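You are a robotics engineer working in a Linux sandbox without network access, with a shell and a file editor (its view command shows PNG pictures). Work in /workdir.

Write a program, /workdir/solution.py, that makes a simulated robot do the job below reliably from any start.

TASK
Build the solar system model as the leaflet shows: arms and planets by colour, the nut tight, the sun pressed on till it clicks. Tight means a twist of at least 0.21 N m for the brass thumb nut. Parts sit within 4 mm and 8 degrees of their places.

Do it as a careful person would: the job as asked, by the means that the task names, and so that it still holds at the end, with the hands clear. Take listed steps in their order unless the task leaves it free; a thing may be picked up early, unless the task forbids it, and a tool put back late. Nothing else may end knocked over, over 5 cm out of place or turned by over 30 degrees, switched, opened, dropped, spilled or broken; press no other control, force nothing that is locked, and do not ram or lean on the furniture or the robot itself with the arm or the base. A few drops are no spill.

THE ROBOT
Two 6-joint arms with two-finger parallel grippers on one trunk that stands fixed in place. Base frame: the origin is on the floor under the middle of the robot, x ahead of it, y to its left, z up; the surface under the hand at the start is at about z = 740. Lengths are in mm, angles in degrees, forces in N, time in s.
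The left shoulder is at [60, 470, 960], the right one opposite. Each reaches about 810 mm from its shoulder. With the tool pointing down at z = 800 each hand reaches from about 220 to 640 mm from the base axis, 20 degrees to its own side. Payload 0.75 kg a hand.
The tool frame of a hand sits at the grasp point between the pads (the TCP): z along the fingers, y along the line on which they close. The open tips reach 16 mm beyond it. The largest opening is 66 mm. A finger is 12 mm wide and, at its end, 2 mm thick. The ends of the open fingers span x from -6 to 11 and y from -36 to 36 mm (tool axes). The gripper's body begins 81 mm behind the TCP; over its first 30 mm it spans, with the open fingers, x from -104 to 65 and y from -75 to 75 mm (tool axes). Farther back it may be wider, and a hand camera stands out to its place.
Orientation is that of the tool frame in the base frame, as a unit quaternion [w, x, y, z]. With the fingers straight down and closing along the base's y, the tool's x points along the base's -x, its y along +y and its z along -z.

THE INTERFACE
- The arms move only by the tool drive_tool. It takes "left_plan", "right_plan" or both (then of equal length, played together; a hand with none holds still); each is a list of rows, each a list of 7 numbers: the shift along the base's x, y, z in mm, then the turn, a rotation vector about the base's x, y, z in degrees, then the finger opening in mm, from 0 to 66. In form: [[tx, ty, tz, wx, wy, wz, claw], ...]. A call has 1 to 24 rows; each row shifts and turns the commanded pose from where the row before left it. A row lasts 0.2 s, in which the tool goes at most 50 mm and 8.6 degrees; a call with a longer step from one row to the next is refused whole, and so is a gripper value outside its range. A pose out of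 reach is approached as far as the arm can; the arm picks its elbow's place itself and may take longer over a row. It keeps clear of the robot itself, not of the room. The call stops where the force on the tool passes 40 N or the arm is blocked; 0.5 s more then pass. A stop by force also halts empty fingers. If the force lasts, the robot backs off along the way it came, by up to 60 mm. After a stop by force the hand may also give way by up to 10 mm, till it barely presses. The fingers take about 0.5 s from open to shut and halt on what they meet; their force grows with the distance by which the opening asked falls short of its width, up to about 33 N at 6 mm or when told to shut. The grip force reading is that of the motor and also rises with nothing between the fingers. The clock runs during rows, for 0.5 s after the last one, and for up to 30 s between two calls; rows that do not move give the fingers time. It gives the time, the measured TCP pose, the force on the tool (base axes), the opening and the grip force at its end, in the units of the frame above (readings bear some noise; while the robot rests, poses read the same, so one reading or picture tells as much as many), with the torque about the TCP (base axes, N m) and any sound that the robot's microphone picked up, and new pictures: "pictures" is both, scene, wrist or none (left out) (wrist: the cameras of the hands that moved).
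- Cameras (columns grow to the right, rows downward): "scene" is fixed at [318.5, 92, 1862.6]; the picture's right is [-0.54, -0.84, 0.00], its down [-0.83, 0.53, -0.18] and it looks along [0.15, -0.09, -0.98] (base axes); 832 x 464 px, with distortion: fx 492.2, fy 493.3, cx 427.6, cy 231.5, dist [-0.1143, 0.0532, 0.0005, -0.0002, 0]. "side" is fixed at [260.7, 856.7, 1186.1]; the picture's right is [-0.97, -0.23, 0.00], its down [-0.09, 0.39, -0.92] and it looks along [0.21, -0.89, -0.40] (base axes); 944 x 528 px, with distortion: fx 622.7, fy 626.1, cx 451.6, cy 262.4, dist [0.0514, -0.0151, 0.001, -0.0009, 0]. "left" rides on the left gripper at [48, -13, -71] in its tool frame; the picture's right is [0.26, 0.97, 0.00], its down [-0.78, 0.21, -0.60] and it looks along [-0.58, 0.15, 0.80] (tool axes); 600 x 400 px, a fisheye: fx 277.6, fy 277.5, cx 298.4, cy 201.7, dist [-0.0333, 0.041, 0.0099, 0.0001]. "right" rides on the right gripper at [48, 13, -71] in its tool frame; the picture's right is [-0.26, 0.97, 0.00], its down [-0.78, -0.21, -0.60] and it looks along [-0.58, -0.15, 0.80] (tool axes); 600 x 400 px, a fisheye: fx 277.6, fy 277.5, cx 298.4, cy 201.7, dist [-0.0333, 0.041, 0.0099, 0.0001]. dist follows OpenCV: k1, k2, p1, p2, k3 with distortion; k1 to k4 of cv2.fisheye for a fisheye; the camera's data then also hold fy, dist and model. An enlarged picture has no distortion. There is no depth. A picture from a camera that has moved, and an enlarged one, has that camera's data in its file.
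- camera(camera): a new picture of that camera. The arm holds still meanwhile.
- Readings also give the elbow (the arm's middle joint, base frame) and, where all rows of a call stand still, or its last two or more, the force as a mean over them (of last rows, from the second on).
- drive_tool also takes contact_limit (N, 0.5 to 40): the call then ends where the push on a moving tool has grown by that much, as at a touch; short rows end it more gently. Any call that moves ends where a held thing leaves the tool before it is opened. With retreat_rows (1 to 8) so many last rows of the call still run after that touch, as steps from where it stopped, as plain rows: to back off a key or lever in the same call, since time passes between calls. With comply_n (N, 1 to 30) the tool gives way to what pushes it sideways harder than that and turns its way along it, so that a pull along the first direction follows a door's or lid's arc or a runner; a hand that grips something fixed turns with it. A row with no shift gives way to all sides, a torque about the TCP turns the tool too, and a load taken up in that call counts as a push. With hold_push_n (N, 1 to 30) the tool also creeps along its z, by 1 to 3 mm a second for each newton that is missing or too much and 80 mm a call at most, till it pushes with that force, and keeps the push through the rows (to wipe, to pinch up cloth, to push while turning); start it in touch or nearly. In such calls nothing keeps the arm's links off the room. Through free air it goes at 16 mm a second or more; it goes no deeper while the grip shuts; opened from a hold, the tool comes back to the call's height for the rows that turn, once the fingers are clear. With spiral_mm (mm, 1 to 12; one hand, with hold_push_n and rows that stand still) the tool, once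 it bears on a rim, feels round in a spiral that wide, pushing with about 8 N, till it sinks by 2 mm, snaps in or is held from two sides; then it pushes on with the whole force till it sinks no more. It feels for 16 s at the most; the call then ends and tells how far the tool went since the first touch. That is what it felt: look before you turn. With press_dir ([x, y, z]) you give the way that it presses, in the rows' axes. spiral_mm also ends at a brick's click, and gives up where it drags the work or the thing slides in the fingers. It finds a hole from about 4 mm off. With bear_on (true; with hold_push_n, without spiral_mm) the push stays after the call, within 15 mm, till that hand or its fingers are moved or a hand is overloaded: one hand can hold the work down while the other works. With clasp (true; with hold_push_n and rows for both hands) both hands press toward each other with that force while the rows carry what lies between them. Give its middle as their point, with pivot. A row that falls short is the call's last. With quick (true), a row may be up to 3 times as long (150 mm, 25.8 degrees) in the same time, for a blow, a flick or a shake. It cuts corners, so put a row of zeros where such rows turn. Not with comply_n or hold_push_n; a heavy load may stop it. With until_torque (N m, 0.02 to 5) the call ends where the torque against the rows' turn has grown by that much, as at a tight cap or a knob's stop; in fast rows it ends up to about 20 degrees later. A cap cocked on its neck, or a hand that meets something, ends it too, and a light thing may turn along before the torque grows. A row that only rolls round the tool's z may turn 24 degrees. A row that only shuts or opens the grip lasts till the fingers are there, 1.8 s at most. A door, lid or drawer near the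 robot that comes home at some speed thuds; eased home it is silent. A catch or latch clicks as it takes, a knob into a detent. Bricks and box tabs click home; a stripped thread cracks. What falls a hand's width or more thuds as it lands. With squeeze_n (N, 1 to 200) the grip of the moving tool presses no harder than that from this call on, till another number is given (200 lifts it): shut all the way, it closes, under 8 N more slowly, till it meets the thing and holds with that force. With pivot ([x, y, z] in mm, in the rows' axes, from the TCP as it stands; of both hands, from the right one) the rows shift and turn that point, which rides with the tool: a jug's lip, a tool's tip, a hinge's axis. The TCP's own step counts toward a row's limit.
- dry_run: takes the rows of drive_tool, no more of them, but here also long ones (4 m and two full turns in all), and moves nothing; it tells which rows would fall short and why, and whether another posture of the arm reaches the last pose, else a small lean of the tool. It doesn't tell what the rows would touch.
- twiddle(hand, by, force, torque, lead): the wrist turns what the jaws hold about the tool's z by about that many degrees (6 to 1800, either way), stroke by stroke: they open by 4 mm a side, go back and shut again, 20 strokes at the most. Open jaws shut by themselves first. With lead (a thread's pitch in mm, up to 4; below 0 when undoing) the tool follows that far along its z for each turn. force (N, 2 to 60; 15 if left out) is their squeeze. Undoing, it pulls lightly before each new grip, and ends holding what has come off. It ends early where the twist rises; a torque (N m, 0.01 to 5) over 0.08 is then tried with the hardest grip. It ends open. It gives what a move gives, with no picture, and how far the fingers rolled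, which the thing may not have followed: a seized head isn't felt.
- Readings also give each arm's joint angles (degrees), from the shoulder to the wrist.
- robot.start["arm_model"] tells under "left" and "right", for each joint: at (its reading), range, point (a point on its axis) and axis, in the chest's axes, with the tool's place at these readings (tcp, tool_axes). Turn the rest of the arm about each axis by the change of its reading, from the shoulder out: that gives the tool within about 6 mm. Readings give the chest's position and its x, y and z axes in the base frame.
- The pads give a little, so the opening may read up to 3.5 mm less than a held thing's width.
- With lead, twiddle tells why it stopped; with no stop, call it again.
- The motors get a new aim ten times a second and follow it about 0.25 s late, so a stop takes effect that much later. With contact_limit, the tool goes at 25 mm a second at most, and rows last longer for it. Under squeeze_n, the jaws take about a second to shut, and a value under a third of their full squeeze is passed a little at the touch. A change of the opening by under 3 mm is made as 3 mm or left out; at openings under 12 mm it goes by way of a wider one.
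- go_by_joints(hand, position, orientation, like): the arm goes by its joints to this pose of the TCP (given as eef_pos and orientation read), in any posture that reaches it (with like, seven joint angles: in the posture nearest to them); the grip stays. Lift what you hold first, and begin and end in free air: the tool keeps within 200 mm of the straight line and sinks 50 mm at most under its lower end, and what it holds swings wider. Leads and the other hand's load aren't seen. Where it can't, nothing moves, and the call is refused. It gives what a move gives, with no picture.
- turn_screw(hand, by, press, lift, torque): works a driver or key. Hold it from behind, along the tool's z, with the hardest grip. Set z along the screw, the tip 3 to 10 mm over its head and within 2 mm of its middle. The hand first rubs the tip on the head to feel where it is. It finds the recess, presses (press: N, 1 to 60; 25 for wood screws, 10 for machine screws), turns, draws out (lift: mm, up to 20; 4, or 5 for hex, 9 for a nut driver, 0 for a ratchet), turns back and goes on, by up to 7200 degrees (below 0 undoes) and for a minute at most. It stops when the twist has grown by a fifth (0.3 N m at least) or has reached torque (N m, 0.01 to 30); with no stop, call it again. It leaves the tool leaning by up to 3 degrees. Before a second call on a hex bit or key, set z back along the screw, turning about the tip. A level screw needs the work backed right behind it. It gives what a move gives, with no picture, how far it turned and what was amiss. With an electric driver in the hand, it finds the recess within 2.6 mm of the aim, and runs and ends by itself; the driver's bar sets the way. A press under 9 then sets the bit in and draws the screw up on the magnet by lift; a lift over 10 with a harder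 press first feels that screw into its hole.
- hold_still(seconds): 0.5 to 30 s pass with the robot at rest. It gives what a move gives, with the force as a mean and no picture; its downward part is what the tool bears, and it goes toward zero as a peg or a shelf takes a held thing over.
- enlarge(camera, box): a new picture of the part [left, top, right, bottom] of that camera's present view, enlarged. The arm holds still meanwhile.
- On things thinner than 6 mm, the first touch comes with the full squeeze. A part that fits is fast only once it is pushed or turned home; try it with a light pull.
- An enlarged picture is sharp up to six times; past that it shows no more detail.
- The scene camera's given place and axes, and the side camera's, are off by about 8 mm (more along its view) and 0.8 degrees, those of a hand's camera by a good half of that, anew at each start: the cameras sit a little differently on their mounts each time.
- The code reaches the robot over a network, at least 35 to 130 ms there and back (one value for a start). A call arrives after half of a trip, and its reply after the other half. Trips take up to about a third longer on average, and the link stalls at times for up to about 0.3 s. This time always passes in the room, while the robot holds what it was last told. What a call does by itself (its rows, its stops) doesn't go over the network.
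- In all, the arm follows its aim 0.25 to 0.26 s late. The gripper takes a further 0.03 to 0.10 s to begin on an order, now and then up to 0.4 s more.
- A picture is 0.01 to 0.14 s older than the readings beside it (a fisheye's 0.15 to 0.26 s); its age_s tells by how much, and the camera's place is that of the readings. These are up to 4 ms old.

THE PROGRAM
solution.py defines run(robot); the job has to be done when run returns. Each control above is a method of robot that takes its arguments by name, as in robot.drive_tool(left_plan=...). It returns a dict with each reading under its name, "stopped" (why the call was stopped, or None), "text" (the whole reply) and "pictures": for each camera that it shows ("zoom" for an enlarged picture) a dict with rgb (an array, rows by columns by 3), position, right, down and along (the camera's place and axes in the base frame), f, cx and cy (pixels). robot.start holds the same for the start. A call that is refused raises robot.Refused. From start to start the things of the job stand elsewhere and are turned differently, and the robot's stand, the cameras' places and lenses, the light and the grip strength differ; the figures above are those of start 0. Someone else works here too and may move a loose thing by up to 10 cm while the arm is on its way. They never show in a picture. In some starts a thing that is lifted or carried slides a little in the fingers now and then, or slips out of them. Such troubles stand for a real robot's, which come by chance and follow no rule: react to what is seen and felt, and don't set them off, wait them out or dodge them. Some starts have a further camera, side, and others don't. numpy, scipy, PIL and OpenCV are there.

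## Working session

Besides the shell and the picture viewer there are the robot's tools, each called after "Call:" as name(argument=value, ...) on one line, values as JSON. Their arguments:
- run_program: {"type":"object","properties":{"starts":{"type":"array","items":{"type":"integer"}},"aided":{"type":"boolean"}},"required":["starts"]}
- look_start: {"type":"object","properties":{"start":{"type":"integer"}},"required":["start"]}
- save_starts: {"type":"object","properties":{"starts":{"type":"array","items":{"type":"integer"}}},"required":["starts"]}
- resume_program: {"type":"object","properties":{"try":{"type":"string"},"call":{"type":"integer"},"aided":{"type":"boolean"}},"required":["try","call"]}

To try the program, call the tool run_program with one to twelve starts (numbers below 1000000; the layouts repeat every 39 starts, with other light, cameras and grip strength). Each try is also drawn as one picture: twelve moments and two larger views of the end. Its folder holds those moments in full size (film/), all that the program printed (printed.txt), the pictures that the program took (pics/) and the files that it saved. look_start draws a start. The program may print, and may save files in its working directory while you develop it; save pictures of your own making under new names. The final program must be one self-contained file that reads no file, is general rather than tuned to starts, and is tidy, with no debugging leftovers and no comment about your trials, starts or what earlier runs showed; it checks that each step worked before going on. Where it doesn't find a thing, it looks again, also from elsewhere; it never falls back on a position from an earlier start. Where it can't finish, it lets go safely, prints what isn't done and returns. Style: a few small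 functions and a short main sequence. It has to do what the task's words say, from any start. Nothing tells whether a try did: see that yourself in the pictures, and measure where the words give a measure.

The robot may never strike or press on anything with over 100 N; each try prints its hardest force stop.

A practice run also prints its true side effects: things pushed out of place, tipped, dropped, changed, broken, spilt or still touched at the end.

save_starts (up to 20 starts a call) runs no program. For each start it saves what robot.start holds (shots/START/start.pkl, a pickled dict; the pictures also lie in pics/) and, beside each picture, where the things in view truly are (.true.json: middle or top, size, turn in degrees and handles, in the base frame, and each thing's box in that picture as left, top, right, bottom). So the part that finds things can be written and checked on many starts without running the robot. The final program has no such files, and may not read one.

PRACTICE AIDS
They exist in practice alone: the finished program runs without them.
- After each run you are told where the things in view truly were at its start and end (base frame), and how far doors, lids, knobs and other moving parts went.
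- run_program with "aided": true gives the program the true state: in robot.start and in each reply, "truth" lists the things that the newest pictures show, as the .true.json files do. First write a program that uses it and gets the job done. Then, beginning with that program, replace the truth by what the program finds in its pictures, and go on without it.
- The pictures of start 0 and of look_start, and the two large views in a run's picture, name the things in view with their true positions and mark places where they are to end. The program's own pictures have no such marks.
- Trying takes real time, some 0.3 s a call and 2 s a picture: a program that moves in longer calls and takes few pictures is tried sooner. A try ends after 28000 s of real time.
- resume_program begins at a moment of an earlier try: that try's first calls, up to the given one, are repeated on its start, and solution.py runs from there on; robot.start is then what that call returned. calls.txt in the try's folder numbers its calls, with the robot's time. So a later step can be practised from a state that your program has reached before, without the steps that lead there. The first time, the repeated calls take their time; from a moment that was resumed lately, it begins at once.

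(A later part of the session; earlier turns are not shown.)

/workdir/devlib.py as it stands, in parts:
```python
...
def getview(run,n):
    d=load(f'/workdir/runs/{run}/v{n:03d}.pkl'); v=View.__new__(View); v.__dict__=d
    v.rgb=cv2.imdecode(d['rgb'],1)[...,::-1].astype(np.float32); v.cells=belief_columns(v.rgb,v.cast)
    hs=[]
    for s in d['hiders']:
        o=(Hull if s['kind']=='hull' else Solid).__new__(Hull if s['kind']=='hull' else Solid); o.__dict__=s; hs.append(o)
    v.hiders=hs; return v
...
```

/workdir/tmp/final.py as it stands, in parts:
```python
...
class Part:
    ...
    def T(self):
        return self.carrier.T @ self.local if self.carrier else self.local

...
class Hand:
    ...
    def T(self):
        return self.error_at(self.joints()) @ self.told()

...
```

```bash
cd /workdir && for s in runs/044_start*; do echo "== $s $(grep -c TROUBLE $s/log.txt) $(tail -1 $s/log.txt | cut -c1-80)"; grep TROUBLE $s/log.txt | cut -c1-130; done
```

```text
== runs/044_start114 1 [6995 c1729 t3486] END cpu 545.35 rss 284
[2515 c759 t1585] TROUBLE the saturn arm does not sit in its place
== runs/044_start119 9 [7532 c2036 t4040] END cpu 646.34 rss 298
[1150 c324 t751] TROUBLE the mars arm has shifted in the fingers
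[1214 c338 t792] TROUBLE the right hand has no free way
[1292 c357 t836] TROUBLE the mars arm has shifted in the fingers
[1507 c422 t964] TROUBLE the mars arm has shifted in the fingers
[1607 c444 t1016] TROUBLE the mars arm has shifted in the fingers
[1678 c462 t1056] TROUBLE the mars arm has shifted in the fingers
[1933 c540 t1192] TROUBLE the mars arm has shifted in the fingers
[5366 c1386 t2781] TROUBLE the right fingers met something
[6465 c1670 t3399] TROUBLE the left hand has no free way
== runs/044_start124 4 [6937 c1791 t3504] END cpu 496.44 rss 303
[2493 c753 t1528] TROUBLE the right fingers met something
[4630 c1116 t2266] TROUBLE the sun has shifted in the fingers
[4841 c1165 t2372] TROUBLE the right fingers met something
[6854 c1746 t3454] TROUBLE the right fingers met something
== runs/044_start14 0 [1231 c371 t798] END cpu 102.59 rss 567
== runs/044_start15 1 [7409 c1864 t3884] END cpu 672.19 rss 288
[4821 c1215 t2532] TROUBLE the mars is no longer where it was
== runs/044_start17 6 [6834 c1732 t3605] END cpu 610.48 rss 289
[1233 c358 t826] TROUBLE the mars arm has shifted in the fingers
[1300 c373 t866] TROUBLE the left hand has no free way
[1409 c407 t931] TROUBLE the mars arm has shifted in the fingers
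[5595 c1419 t2939] TROUBLE the uranus has shifted in the fingers
[5723 c1443 t3008] TROUBLE the uranus has shifted in the fingers
[5821 c1463 t3067] TROUBLE the left hand has no free way
== runs/044_start18 3 [5639 c1436 t3031] END cpu 481.61 rss 335
[2997 c860 t1816] TROUBLE the nut is no longer where it was
[4356 c1088 t2293] TROUBLE the sun has shifted in the fingers
[4903 c1229 t2574] TROUBLE the earth is no longer where it was
== runs/044_start19 5 [6661 c1674 t3388] END cpu 563.14 rss 349
[1237 c392 t818] TROUBLE the right hand has no room to seat the earth arm
[5601 c1401 t2831] TROUBLE the jupiter arm is not where it was
[5849 c1454 t2950] TROUBLE the jupiter arm is not where it was
[5955 c1474 t3005] TROUBLE the left hand has no free way
[6239 c1540 t3152] TROUBLE the jupiter does not sit in its place
== runs/044_start86 6 [7631 c2018 t4036] END cpu 738.74 rss 312
[1277 c394 t888] TROUBLE the uranus arm slipped out of the left hand
[2164 c686 t1414] TROUBLE the mercury arm is no longer where it was
[2210 c700 t1450] TROUBLE the mercury arm is no longer where it was
[5105 c1353 t2733] TROUBLE the mars has shifted in the fingers
[5890 c1548 t3132] TROUBLE a place is out of the right hand's reach
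[7365 c1912 t3867] TROUBLE the saturn is not where it was
== runs/044_start89 4 [6723 c1723 t3477] END cpu 559.93 rss 302
[1726 c523 t1130] TROUBLE the left fingers met something
[2037 c616 t1309] TROUBLE the uranus arm has shifted in the fingers
[2081 c626 t1332] TROUBLE the hands find no place to pass the uranus arm
[2152 c643 t1371] TROUBLE the uranus arm has shifted in the fingers
== runs/044_start91 3 [6959 c1756 t3640] END cpu 592.92 rss 303
[4225 c1085 t2265] TROUBLE the sun has shifted in the fingers
[5875 c1490 t3085] TROUBLE the saturn is no longer where it was
[6582 c1659 t3458] TROUBLE the saturn is not where it was
```

```bash
cd /workdir && cat lv lg; grep -v " pic " runs/044_start14/log.txt | grep -v calibrate | cut -c1-170 | head -120
```

```text
#!/bin/bash
# lv run t0 t1 [exclude]
awk -v a=$2 -v b=$3 '{t=$3; gsub(/[t\]]/,"",t); if(t+0>=a && t+0<=b) print}' /workdir/runs/$1/log.txt | grep -Ev "${4:-XXXX}" | sed -E 's/^\[[0-9]+ c[0-9]+ t([0-9]+)\]/\1/; s/np.float64//g; s/ +/ /g; s/\[ /[/g; s/-0\. /0 /g; s/([0-9])\. /\1 /g; s/; the commanded.*//; s/\(\(/(/g; s/\), \(/,/g' | cut -c1-${W:-150}
#!/bin/bash
# lg [run] [grep -v pattern]
cd /workdir; d=$(ls -d runs/* | tail -1); [ -n "$1" ] && d=$(ls -d runs/*$1* | tail -1); echo $d
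grep -Ev "\] pic |None stops so far|^ +[~^]+$|^    |in run$|in experiment$${2:+|$2}" $d/log.txt | sed -E 's/^\[[0-9]+ c([0-9]+) t([0-9]+)\]/\2/; s/ +/ /g; s/\[ /[/g; s/-0\. /0 /g; s/([0-9])\. /\1 /g; s/array//g; s/File "solution.py", //' | cut -c1-${W:-230} | tail -${N:-200}
[25 c11 t7] base from above 0.87 (array([535.7,  53.8, 740. ]), 98.9713579948574)
[295 c87 t193] base from above 0.87 (array([535.7,  53.8, 740. ]), 98.95434810048313)
[304 c87 t193] picked out uranus 0.73 0.73 [ 419.8 -349.4  778.9] 34
[304 c87 t193] picked out uranus arm 0.73 0.73 [576.8 353.  747. ] 2
[304 c87 t193] picked out clamp disc 0.73 0.73 [ 578.5 -347.9  748.7] 1
[304 c87 t193] picked out neptune 0.70 0.70 [315.2 -62.7 766. ] 22
[304 c87 t193] picked out ring 0.62 0.62 [ 498.6 -351.2  755.3] 7
[304 c87 t193] picked out earth arm 0.61 0.61 [335.  233.4 765.8] 92
[304 c87 t193] picked out mars 0.60 0.60 [ 343.8 -113.2  771.3] 23
[304 c87 t193] picked out nut 0.59 0.59 [ 343.2 -206.3  764.5] 1
[304 c87 t193] picked out earth 0.56 0.56 [ 576.3 -260.9  781.7] 32
[304 c87 t193] picked out neptune arm 0.54 0.54 [423.5 339.3 767.9] 174
[304 c87 t193] picked out saturn 0.38 0.38 [304.5  23.8 768.8] 30
[304 c87 t193] picked out sun 0.33 0.33 [ 606.9 -182.   770.1] 59
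[304 c87 t193] picked out venus arm 0.30 0.30 [570.4 505.1 764.2] 1
[304 c87 t193] picked out jupiter 0.28 0.28 [ 356.  -280.8  771.8] 27
[304 c87 t193] picked out venus 0.27 0.27 [ 527.  -262.9  757.6] 35
[304 c87 t193] picked out mars arm 0.22 0.26 [538.3 380.4 765.4] 77
[304 c87 t193] picked out mercury 0.22 0.22 [ 447.3 -288.5  766.7] 10
[304 c87 t193] picked out jupiter arm 0.10 0.10 [242.  479.7 752.8] 167
[304 c87 t193] picked out mercury arm 0.03 0.07 [526.9 118.3 753.6] 158
[304 c87 t193] picked out saturn arm 0.02 0.03 [ 612.5 -142.8  765.9] 72
[304 c87 t193] STATE survey
[342 c95 t222] board [ 0.2  2.9  0.7 -0.2  0.  -0.1]
[376 c103 t243] board [-1.   4.9  0.8  0.2 -0.1  1.1]
[393 c108 t253] locate ring 2 0.19 [ 499.4 -345.8  763.1] 0 9.47
[401 c110 t258] locate ring 3 0.29 [ 499.2 -345.6  763.5] 0 0.54
[414 c114 t267] stem uranus 8.64 8.64 0.30
[414 c114 t267] locate uranus 2 0.71 [ 420.6 -347.1  781.8] 0 3.75
[432 c119 t280] locate clamp disc 2 0.42 [ 578.3 -344.5  748.2] 0 3.50
[446 c124 t292] stem mercury 4.38 4.38 0.55
[446 c124 t292] locate mercury 2 0.13 [ 448.5 -284.6  774.6] 0 8.88
[457 c127 t300] stem mercury 5.95 5.95 0.52
[457 c127 t300] locate mercury 3 0.15 [ 448.3 -284.9  774.8] 0 8.91
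[468 c130 t308] stem mercury 7.11 7.11 0.47
[468 c130 t308] locate mercury 4 0.17 [ 448.6 -284.8  774.7] 0 0.27
[493 c141 t316] picked out mercury 0.07 0.22 [ 446.7 -289.1  763.8] 14
[511 c146 t330] stem mercury 3.46 3.46 0.40
[511 c146 t330] locate mercury 2 0.14 [ 448.2 -284.9  774.7] 0 11.76
[520 c148 t335] stem mercury 5.13 5.13 0.39
[520 c148 t335] locate mercury 3 0.17 [ 448.1 -284.6  774.7] 0 11.84
[531 c151 t343] stem mercury 9.02 8.51 0.48
[531 c151 t343] locate mercury 4 0.19 [ 448.6 -284.8  774.7] 0 0.48
[546 c155 t354] stem jupiter 5.10 4.99 0.46
[546 c155 t354] locate jupiter 2 0.33 [ 358.9 -274.6  787.3] 0 16.98
[558 c157 t360] stem jupiter 6.54 6.54 0.51
[558 c157 t360] locate jupiter 3 0.33 [ 358.5 -274.6  787.2] 0 0.44
[576 c162 t372] stem venus 2.69 2.69 25.48
[576 c162 t372] locate venus 2 0.34 [ 527.3 -256.1  777.9] 0 21.45
[593 c166 t385] stem earth 15.34 15.34 0.33
[593 c166 t385] locate earth 2 0.42 [ 576.1 -261.4  778.4] 0 3.36
[608 c170 t395] locate nut 2 0.38 [ 342.2 -208.2  758.8] 0 6.00
[626 c174 t405] stem sun 15.75 13.40 0.36
[626 c174 t405] locate sun 2 0.60 [ 606.6 -178.8  777.2] 90 7.85
[641 c178 t416] stem mars 6.41 6.41 0.16
[641 c178 t416] locate mars 2 0.25 [ 342.3 -115.2  765.6] 0 6.23
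[650 c180 t421] stem mars 13.81 13.81 0.08
[650 c180 t421] locate mars 3 0.26 [ 342.3 -114.8  765.4] 0 0.42
[663 c183 t429] stem mars 14.59 14.59 0.09
[663 c183 t429] locate mars 4 0.23 [ 341.9 -114.8  765.5] 0 0.44
[678 c187 t438] stem neptune 8.51 8.51 8.16
[678 c187 t438] locate neptune 2 0.67 [315.  -63.2 770.6] 0 4.65
[694 c191 t449] stem saturn 5.98 4.25 0.26
[694 c191 t449] locate saturn 2 0.35 [304.4  25.2 774.6] 0 5.91
[707 c195 t459] locate earth arm 2 0.66 [331.6 235.8 754.3] 87 12.24
[723 c199 t470] locate neptune arm 2 0.63 [423.5 340.6 769.9] 0 2.38
[738 c204 t481] locate uranus arm 2 0.63 [576.7 350.  770.2] 0 23.35
[758 c209 t494] locate mars arm 2 0.16 [538.7 384.8 757.6] 84 9.04
[766 c211 t500] locate mars arm 3 0.20 [539.  383.  755.3] 90 2.92
[780 c214 t509] locate mars arm 4 0.18 [539.1 383.  755.4] 90 0.14
[796 c218 t518] locate jupiter arm 2 0.02 [204.5 430.7 766.3] 30 63.21
[820 c229 t527] picked out jupiter arm 0.09 0.09 [248.2 470.3 778.6] 154
[832 c233 t537] locate jupiter arm 2 0.10 [206.9 347.7 766.7] 173 129.89
[842 c235 t543] locate jupiter arm 3 0.02 [223.9 442.4 781.3] 80 37.06
[859 c245 t548] picked out jupiter arm 0.08 0.08 [241.8 420.7 751.2] 164
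[874 c249 t560] locate jupiter arm 2 0.06 [192.5 383.3 763.6] 92 63.13
[888 c251 t567] locate jupiter arm 3 0.05 [193.2 393.8 765.9] 167 57.48
[933 c267 t598] picked out jupiter arm 0.39 0.39 [488.7 457.7 767.2] 1
[951 c271 t611] locate jupiter arm 2 0.45 [487.  457.5 769.6] 0 2.90
[972 c277 t626] locate venus arm 2 0.49 [570.8 510.9 756. ] 4 10.05
[992 c288 t634] picked out mercury arm 0.04 0.18 [422.  349.2 765.7] 169
[1010 c293 t649] locate mercury arm 2 0.00 [422.5 349.7 764.5] 170 1.41
[1026 c303 t654] picked out mercury arm 0.02 0.10 [525.2 109.5 764.2] 155
[1046 c307 t666] contest mercury arm 0.01 base 0.41
[1046 c307 t666] contest mercury arm 0.02 base 0.41
[1046 c307 t666] locate mercury arm 2 0.03 [475.6 108.7 750.5] 92 51.49
[1094 c324 t698] picked out mercury arm 0.04 0.19 [479.9  32.7 750.8] 65
[1110 c328 t710] contest mercury arm 0.02 base 0.48
[1110 c328 t710] contest mercury arm 0.02 base 0.48
[1111 c328 t710] contest mercury arm 0.01 base 0.48
[1111 c328 t710] locate mercury arm 2 0.00 [527.7 104.7 784.9] 0 92.89
[1132 c339 t718] picked out mercury arm 0.01 0.18 [523.3  96.6 760.5] 73
[1149 c343 t731] contest mercury arm 0.02 base 0.50
[1150 c343 t731] contest mercury arm 0.01 base 0.50
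[1150 c343 t731] contest mercury arm 0.03 base 0.50
[1150 c343 t731] contest mercury arm 0.02 base 0.50
[1150 c343 t731] locate mercury arm 2 0.00 [523.3  96.6 760.5] 73 0.00
[1194 c359 t762] picked out mercury arm 0.04 0.05 [ 314.8 -222.5  768.8] 106
[1211 c364 t778] locate mercury arm 2 0.00 [ 315.1 -221.9  770.3] 101 1.70
[1231 c371 t798] END cpu 102.59 rss 567
```

```bash
cd /workdir && grep " pic " runs/044_start14/log.txt | grep scene; cat show.py devlib.py; cat src/d_find.py
```

```text
[25 c11 t7] pic 0 scene
[295 c87 t193] pic 25 scene
[491 c141 t316] pic 43 scene
[817 c229 t527] pic 79 scene
[858 c245 t548] pic 83 scene
[992 c288 t634] pic 99 scene
[1026 c303 t654] pic 102 scene
[1131 c339 t718] pic 115 scene
from devlib import *
run=sys.argv[1]; cols=int(sys.argv[2]); w=int(sys.argv[3]); over='-o' in sys.argv; ims=[]; P=make_parts() if over else {}
ns=[]
for a in sys.argv[4:]:
    if a[0]!='-': ns+=list(range(int(a.split('-')[0]),int(a.split('-')[-1])+1))
for n in ns:
    v=getview(run,n); items=[]
    if over:
        try: parts=load(f'/workdir/runs/{run}/v{n+1:03d}.pkl')['parts'] if '-n' in sys.argv else v.parts
        except Exception: parts=v.parts
        items=[(P[k].solids,T,(0,255,0)) for k,T in parts.items()]
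    im=draw(v,items,scale=1); s=max(im.shape[:2]); im=cv2.copyMakeBorder(im,0,s-im.shape[0],0,s-im.shape[1],0); ims.append(label(im,f'{n}{v.hand[0]}'))
mont(ims,'tmp/m.png',cols,w)
import glob,pickle,sys,time
for _f in sorted(glob.glob('/workdir/src/[a-y]_*.py')): exec(compile(open(_f).read(),_f,'exec'))
from mont import mont
np.set_printoptions(precision=2,suppress=True,linewidth=200)
def draw(view,items,img=None,scale=1):
    img=np.clip(view.rgb[...,::-1],0,255).astype(np.uint8).copy() if img is None else img
    if scale!=1: img=cv2.resize(img,None,fx=scale,fy=scale,interpolation=cv2.INTER_CUBIC)
    for solids,T,col in items:
        P,uv,n,a,b=outline(view,solids,T,spacing=5/scale)[:5]
        for p in (uv+.5)*scale-.5: cv2.circle(img,(int(round(p[0])),int(round(p[1]))),0 if scale<2 else 1,col,-1)
    return img
def load(f): return pickle.load(open(f,'rb'))
def tpose(st,h):
    q=st[h+'_orientation']; return pose(st[h+'_eef_pos'],Rotation.from_quat([*q[1:],q[0]]).as_matrix())
def getview(run,n):
    d=load(f'/workdir/runs/{run}/v{n:03d}.pkl'); v=View.__new__(View); v.__dict__=d
    v.rgb=cv2.imdecode(d['rgb'],1)[...,::-1].astype(np.float32); v.cells=belief_columns(v.rgb,v.cast)
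    hs=[]
    for s in d['hiders']:
        o=(Hull if s['kind']=='hull' else Solid).__new__(Hull if s['kind']=='hull' else Solid); o.__dict__=s; hs.append(o)
    v.hiders=hs; return v
def label(im,t): cv2.putText(im,str(t),(5,28),0,1,(0,255,0),2); return im
def note(*a): print(*a)
def save(*a): pass
def keep(*a): pass
def brief(x): return f"({x.hand.name} c{x.cost:.1f} p{x.grasp.point.round()} w{x.grasp.width} z{x.grasp.G[:3,2].round(1)} lean{-1 if x.T is None else int(angle((x.T @ x.grasp.G)[:3, 2], -Z))} o{x.opening})"
def offline(run,tag):
    class R: pass
    r=R(); d=load(f'/workdir/runs/{run}/state_{tag}.pkl'); r.start={'time':0,**{h+k:v for h in SIDE for k,v in (('_eef_pos',Z),('_orientation',[1,0,0,0]))}}; b=Bench(r)
    b.edge=d['edge']; b.places=d.get('places'); b.rim=d.get('rim'); b.site=d.get('site'); al={**b.parts,**{h.name:h for h in b.hands},None:None}
    for x,l in zip(b.boards,d.get('boards',[])): x.local=l
    if b.places is None and tag!='survey':
        keepb=[x.local for x in b.boards]; n=[int(l.split()[4]) for l in open(f'/workdir/runs/{run}/log.txt') if 'scene' in l][1]; map_table(b,getview(run,n))
        for x,l in zip(b.boards,keepb): x.local=l
    for h,q in zip(b.hands,d['q']):
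        fl,h.cast,h.opening,held=d['hands'][h.name]; h.set_flaws(fl); h.held=al[held]; T=forward(h.name,q)
        r.start.update({h.name+'_joint angles':np.insert(q,2,0),h.name+'_eef_pos':T[:3,3],h.name+'_orientation':np.roll(Rotation.from_matrix(T[:3,:3]).as_quat(),1),h.name+'_finger_gap':h.opening})
    for n,(c,l,g) in d['parts'].items(): p=b.parts[n]; p.carrier,p.local,p.grasp=al[c],l,Grasp(*g) if g else None
    return b


# ---------------------------------------------------------------- finding a part anywhere in a picture
Match = namedtuple('Match', 'T score plain', defaults=[True])  # a pose, how well it fits, and whether a ball's stem shows plainly
WAYS = unit([(np.sqrt(1 - z * z) * np.cos(2.4 * i), np.sqrt(1 - z * z) * np.sin(2.4 * i), z) for i, z in enumerate(np.linspace(-1, 1, 2500))])


def cloud(solids, low, high, n):
    """n random points whose distance from the surface of the solids lies between low (inside) and high (outside)."""
    points = np.vstack([at(s.T, RANDOM.uniform(-1, 1, (int(12 * n * s.half.max() ** .5), 3)) * (s.half + max(high, 0)))
                        for s in solids])
    depth = distances(solids, points)
    return RANDOM.permutation(points[(depth > low) & (depth < high)])[:n]


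def glance(views, part, guesses):
    """A quick score for each of many poses: the part's paints inside it, none around it, and resting on the table."""
    points = np.einsum('nij,kj->nki', guesses[:, :3, :3], np.vstack([part.core, part.halo])) + guesses[:, None, :3, 3]
    paints = np.r_[part.core_paints, [PAINT[part.colour]] * len(part.halo)]
    weights = np.r_[np.full(len(part.core), 1 / len(part.core)), np.full(len(part.halo), -.5 / len(part.halo))]
    score = 0.
    for view in views:
        uv = view.pixels(points)
        score = score + (BELIEF[paints, view.cell(uv)] * view.inside(uv)) @ weights / len(views)
    lowest = points[:, :len(part.core), 2].min(1) - TABLE
    return score - .01 * np.maximum(-lowest - 2, 0) - .001 * np.maximum(lowest - 14, 0)


def spots(view, part, where, count):
    """Places on the table's level under each patch of the part's colour that is of a likely size."""
    count, label, stats, middles = cv2.connectedComponentsWithStats((BELIEF[PAINT[part.colour]][view.cells] > .5).view(np.uint8))
    places = view.on_level(middles, TABLE + 20)
    area = stats[:, 4] * (np.linalg.norm(places - view.T[:3, 3], axis=1) / view.f[0]) ** 2 / part.area
    likely = np.abs(np.log(area + 1e-9)) + 9 * ~where(places)
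    return [RANDOM.choice(np.argwhere(label == i)[:, ::-1], 600) for i in np.argsort(likely)[:count] if i and likely[i] < 2.3]


def seeds(view, part, pixels):
    """Random resting poses of the part that each cover one of the pixels: on the table or a board, or less often higher up."""
    n = len(pixels)
    R = Rotation.from_rotvec(RANDOM.uniform(0, 2 * np.pi, (n, 1)) * Z).as_matrix() @ RANDOM.choice(part.rests, n)
    core = np.einsum('nij,kj->nki', R, part.core[part.core_paints == PAINT[part.colour]])
    point = core[np.arange(n), RANDOM.integers(0, core.shape[1], n)]
    height = TABLE + RANDOM.uniform(1, RANDOM.choice([13, 13, 28, 55], n)) + point[:, 2] - core[..., 2].min(1)
    return poses(view.on_level(pixels, height[:, None]) - point, R)


def distinct(part, guesses, scores, count, apart=15):
    """The best-scoring poses that differ from one another."""
    marks = np.einsum('nij,kj->nki', guesses[:, :3, :3], part.marks) + guesses[:, None, :3, 3]
    chosen, scores = [], scores.copy()
    while len(chosen) < count and scores.max() > -1:
        chosen.append(scores.argmax())
        scores[np.linalg.norm(marks - marks[chosen[-1]], axis=2).max(1) < apart] = -1
    return guesses[chosen]


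def climb(views, part, guesses):
    """Each pose improved by random steps of falling size; returns the poses and their scores."""
    n, tries = len(guesses), 30
    for size in (1, 1, .7, .7, .5, .5, .35, .25):
        step = RANDOM.normal(0, size, (n, tries, 6)) * (RANDOM.random((n, tries, 6)) < .5) * (np.arange(tries) > 0)[:, None]
        turns = Rotation.from_rotvec((step[..., 3:] * part.wobble).reshape(-1, 3), degrees=True).as_matrix()
        trial = np.repeat(guesses @ pose(part.middle), tries, 0)
        trial[:, :3, 3] += 4 * step[..., :3].reshape(-1, 3)
        trial[:, :3, :3] = trial[:, :3, :3] @ turns
        trial = trial @ pose(-part.middle)
        scores = glance(views, part, trial).reshape(n, tries)
        guesses = trial.reshape(n, tries, 4, 4)[np.arange(n), scores.argmax(1)]
    return guesses, scores.max(1)


def overlap(views, part, T, hiders=()):
    """How well the part's paints in the views cover its drawing at pose T and no more, from 0 to 1."""
    both, either = 0., 1e-6
    for view in views:
        uv = view.pixels(at(T, part.halo))
        low, high = uv.min(0), uv.max(0)
        low, high = low - .15 * (high - low).max(), high + .15 * (high - low).max()
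        grid = np.stack(np.meshgrid(*np.linspace(low, high, 60).T), -1).reshape(-1, 2)
        grid = grid[view.inside(grid)]
        if len(grid):
            world = placed(part.solids, T) + list(hiders) + view.hiders
            first, _, normals = cast(world, view.T[:3, 3], view.rays(grid))
            paints, cells = paints_seen(world, first, normals), view.cell(grid)
            own = (first < len(part.solids)) & (paints != UNKNOWN)
            both += BELIEF[paints[own], cells[own]].sum()
            either += own.sum() + (BELIEF[PAINT[part.colour], cells[first < 0]] ** 2).sum()
    return both / either


def about_middle(part, T, mm, degrees):
    """Covariance of a pose that may be off by so much at the part's middle, and turned about it."""
    J = np.eye(6)
    J[:3, 3:] = np.radians(np.cross(np.eye(3), T[:3, :3] @ part.middle))
    return J @ spread(mm, degrees) @ J.T


def reaches(views, T, mm):
    """How many pixels far to look for edges in each round of a fit that may begin so many mm off."""
    first = np.clip(max(mm * v.f[0] / norm(v.T[:3, 3] - T[:3, 3]) for v in views), 4, 24)
    return np.geomspace(first, 3, 3 + int(first / 6)).round()


def refine(views, part, T, prior, hiders=(), reach=2.):
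    """The part's outline fitted to the views from within reach (mm)."""
    T, _, share, views = fit(views, part.solids, T, prior, hiders, reaches(views, T, reach))
    return Match(T, share * overlap(views, part, T, hiders))


def edge_field(view, blur):
    """A view's edges as vectors at twice the angle of their normals, each as long as the edge is plain."""
    across, down = (cv2.Sobel(np.log(view.rgb + 25), -1, i, 1 - i) for i in (1, 0))
    xx, xy, yy = (across * across).sum(2), (across * down).sum(2), (down * down).sum(2)
    return cv2.GaussianBlur(np.dstack([xx - yy, 2 * xy]) / (xx + yy + .025)[..., None], (0, 0), blur)


def stem_signs(view, part, centre, ways, hiders):
    """For each way in which a ball's stem may point, how well a view shows it there: edges along its sides and round its end,
    its colour where it stands out from the ball, and its dark bore."""
    radius, stem, eye = part.solids[0].half[0], part.solids[1].half[0], view.T[:3, 3]
    ends, scale = centre - part.foot[2] * ways, view.f[0] / norm(centre - eye)
    side, open_end = unit(np.cross(ways, eye - ends)), (ways * unit(eye - ends)).sum(1) > .3
    t = np.radians(np.arange(0, 360, 30))[:, None, None]
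    out = np.cos(t) * np.cross(side, ways) + np.sin(t) * side
    axis = np.array([ends - back * ways for back in (1.5, 4.5, 7.5, 10.5)])

    def seen(points):
        rays, far = unit(points - eye), np.linalg.norm(points - eye, axis=-1)
        depth = cast([part.solids[0].moved(pose(centre)), *hiders, *view.hiders], eye, rays.reshape(-1, 3))[1]
        uv = view.pixels(points)
        return uv, (depth.reshape(far.shape) > far - 1.5) & view.inside(uv), np.linalg.norm(np.cross(rays, centre - eye), axis=-1) - radius

    points = np.vstack([ends + stem * out, axis + stem * side, axis - stem * side])
    uv, shows, off_ball = seen(points)
    d = (view.pixels(points + np.vstack([np.cross(ways, out), [ways] * 8])) - uv) / scale
    field = sample(edge_field(view, .55 * scale), uv)
    edges = (field[..., 0] * (d[..., 1] ** 2 - d[..., 0] ** 2) - 2 * field[..., 1] * d[..., 0] * d[..., 1]) - .05
    signs = (edges * shows * (np.abs(off_ball) > 1.2)).sum(0)
    uv, shows, off_ball = seen(np.vstack([axis + stem / 2 * side, axis - stem / 2 * side]))
    colour = (1.5 * np.sqrt(BELIEF[PAINT[part.colour], view.cell(uv)]) - 1) * (.3 if PAINT[part.colour] in PALE else 1)
    signs += (colour * shows * (off_ball > 1)).sum(0)
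    uv, shows, _ = seen(np.vstack([[ends], ends + .75 * stem * out[::3]]))
    light = np.log(sample(view.rgb, uv).sum(-1) + 30)
    return signs + 6 * np.clip(light[1:].min(0) - light[0] - .15, -.5, .5) * (open_end & shows.all(0))


def aim_stem(views, part, match, hiders, expected=None):
    """A ball's match, turned so that its stem points the way that the views show; the pose expected gets the benefit of a doubt."""
    if not part.stemmed:
        return match
    T = match.T
    shifted = fit(views, part.solids, T, spread(.01, .01), hiders, (3,))[3]
    signs = sum(stem_signs(view, part, T[:3, 3], WAYS, hiders) for view in shifted)
    odds = signs - 2 * np.maximum(TABLE - T[2, 3] + part.foot[2] * WAYS[:, 2], 0)
    if expected is not None:
        odds += 4 * np.exp(-(angle(WAYS, -expected[:3, 2]) / 18) ** 2)
    best = odds.argmax()
    lead = min(signs[best], odds[best] - odds[angle(WAYS, WAYS[best]) > 25].max())
    if lead <= 2 and expected is not None:
        best = (odds - 99 * (angle(WAYS, -expected[:3, 2]) > 25)).argmax()
    off = angle(WAYS[best], -T[:3, 2])
    note('stem', part.name, signs[best], lead, off)
    if off > 5:
        T = nudge(T, np.r_[0, 0, 0, off * unit(np.cross(WAYS[best], T[:3, 2]))])
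        match = refine(views, part, T, about_middle(part, T, 1, 4), hiders, 1.)
    return match._replace(plain=lead > 2)


def variants(views, part, T, hiders):
    """The likeliest poses that leave the part's main solid where it is, told by its lesser solids."""
    guesses = T @ pose(part.middle) @ part.spins @ pose(-part.middle)
    lesser = part.solids[0].distance(part.core) > 1
    points = (np.einsum('nij,kj->nki', guesses[:, :3, :3], part.core[lesser]) + guesses[:, None, :3, 3]).reshape(-1, 3)
    paints, scores = np.tile(part.core_paints[lesser], len(guesses)), -.3 * np.maximum(TABLE - 3 - points[:, 2], 0)
    for view in views:
        eye, uv = view.T[:3, 3], view.pixels(points)
        first, depth, _ = cast(placed(part.solids[:1], T) + list(hiders) + view.hiders, eye, unit(points - eye))
        shows = (depth > np.linalg.norm(points - eye, axis=1)) & ((first != 0) | (paints != PAINT[part.colour]))
        scores += (BELIEF[paints, view.cell(uv)] - .35) * shows * view.inside(uv)
    scores = scores.reshape(len(guesses), -1).sum(1) / (20 * len(views)) + .03 * guesses[:, 2, 2]
    return distinct(part, guesses, np.maximum(scores, -.99), 3)


def best_fits(views, part, guesses, hiders, count=2):
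    """The best pose of the part near each of so many of the likeliest guesses, with its score; the best comes first."""
    guesses, scores = climb(views, part, distinct(part, guesses, glance(views, part, guesses), 5 * count, 25))
    found = []
    for T in distinct(part, guesses, scores, count, 25):
        T = fit(views, part.solids[:1], T, about_middle(part, T, 4, 12), hiders, reaches(views, T, 3.))[0]
        found.append(max((refine(views, part, T, about_middle(part, T, 3, 15), hiders) for T in variants(views, part, T, hiders)),
                         key=lambda match: match.score))
    return sorted(found, key=lambda match: -match.score)


def find(views, part, where, hiders=(), count=2):
    """The likeliest poses of a part in the views among the places allowed."""
    guesses = [seeds(view, part, pixels) for view in views for pixels in spots(view, part, where, count + 3)]
    return best_fits(views, part, np.vstack(guesses), hiders, count) if guesses else []


def track(views, part, T, prior, hiders=()):
    """The pose of a part that is thought to be at T, but may have slid or turned by much more than the prior says."""
    near = refine(views, part, T, prior, hiders, 3.)
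    guesses = np.array([nudge(T, step) for step in RANDOM.multivariate_normal(np.zeros(6), 25 * prior, 800)])
    far = best_fits(views, part, guesses, hiders)[0]
    return far if far.score > 1.2 * near.score + .02 else near
```

```bash
cd /workdir && cat > tmp/v1.py <<'EOF'
from devlib import *
v=getview(sys.argv[1],int(sys.argv[2])); cv2.imwrite('tmp/m.png',np.clip(v.rgb[...,::-1],0,255).astype(np.uint8)); print(v.T[:3,3],v.rgb.shape)
EOF
./py tmp/v1.py 044_start14 25; ls runs/044_start14/film runs/044_start14/pics | head -40
```

```text
[ 555.9  146.1 1883.2] (570, 1280, 3)
runs/044_start14/film:
00_0s.png
01_33s.png
02_71s.png
03_110s.png
04_162s.png
05_220s.png
06_279s.png
07_372s.png
08_522s.png
09_611s.png
10_691s.png
11_798s.png

runs/044_start14/pics:
000_left.json
000_left.png
000_right.json
000_right.png
000_scene.json
000_scene.png
000_side.json
000_side.png
004_scene.json
004_scene.png
005_zoom.json
005_zoom.png
006_zoom.json
006_zoom.png
007_zoom.json
007_zoom.png
008_zoom.json
008_zoom.png
009_zoom.json
009_zoom.png
010_zoom.json
010_zoom.png
011_zoom.json
011_zoom.png
012_zoom.json
```

View /workdir/tmp/m.png

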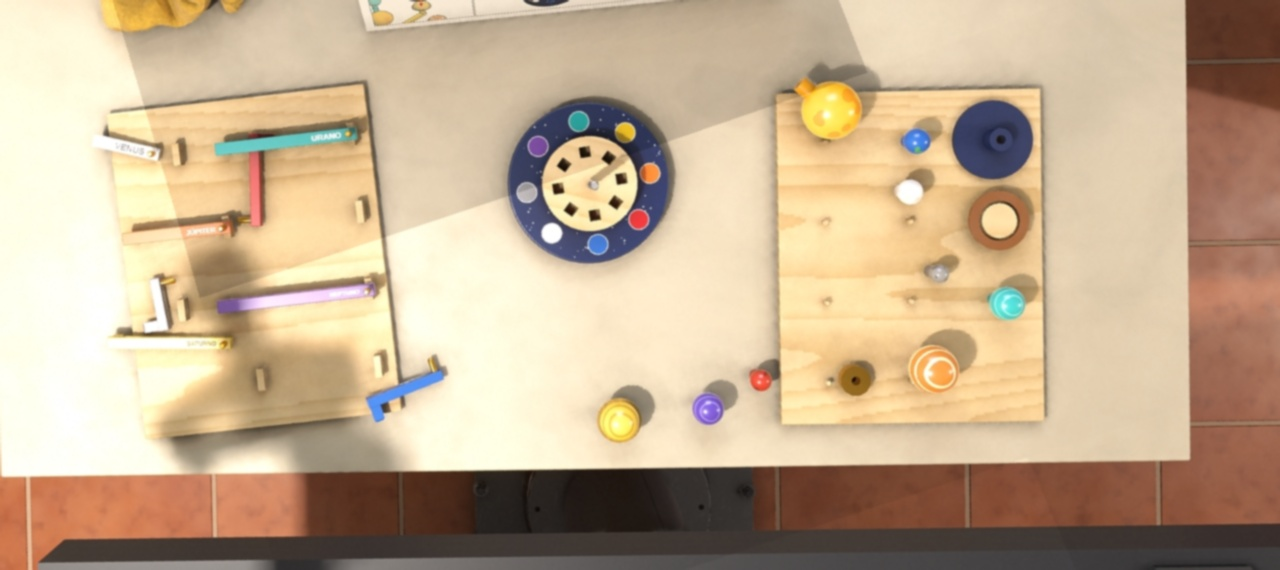

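```bash
cd /workdir && grep -n " pic \|picked out mercury arm" runs/044_start14/log.txt | tail -42 | cut -c1-70 | awk '{printf "%s %s %s|", $4,$5,$6}'; ./py show.py 044_start14 3 520 105-107 118-120
```

```text
pic 91 right|pic 92 right|pic 93 right|pic 94 right|pic 95 left|pic 96 left|pic 97 left|pic 98 left|pic 99 scene|picked out mercury|pic 100 left|pic 101 left|pic 102 scene|picked out mercury|pic 103 left|pic 104 left|pic 105 left|pic 106 left|pic 107 left|pic 108 left|pic 109 right|pic 110 right|pic 111 right|pic 112 right|picked out mercury|pic 113 left|pic 114 left|pic 115 scene|picked out mercury|pic 116 left|pic 117 left|pic 118 left|pic 119 left|pic 120 left|pic 121 left|pic 122 right|pic 123 right|pic 124 right|pic 125 right|picked out mercury|pic 126 right|pic 127 right|
```

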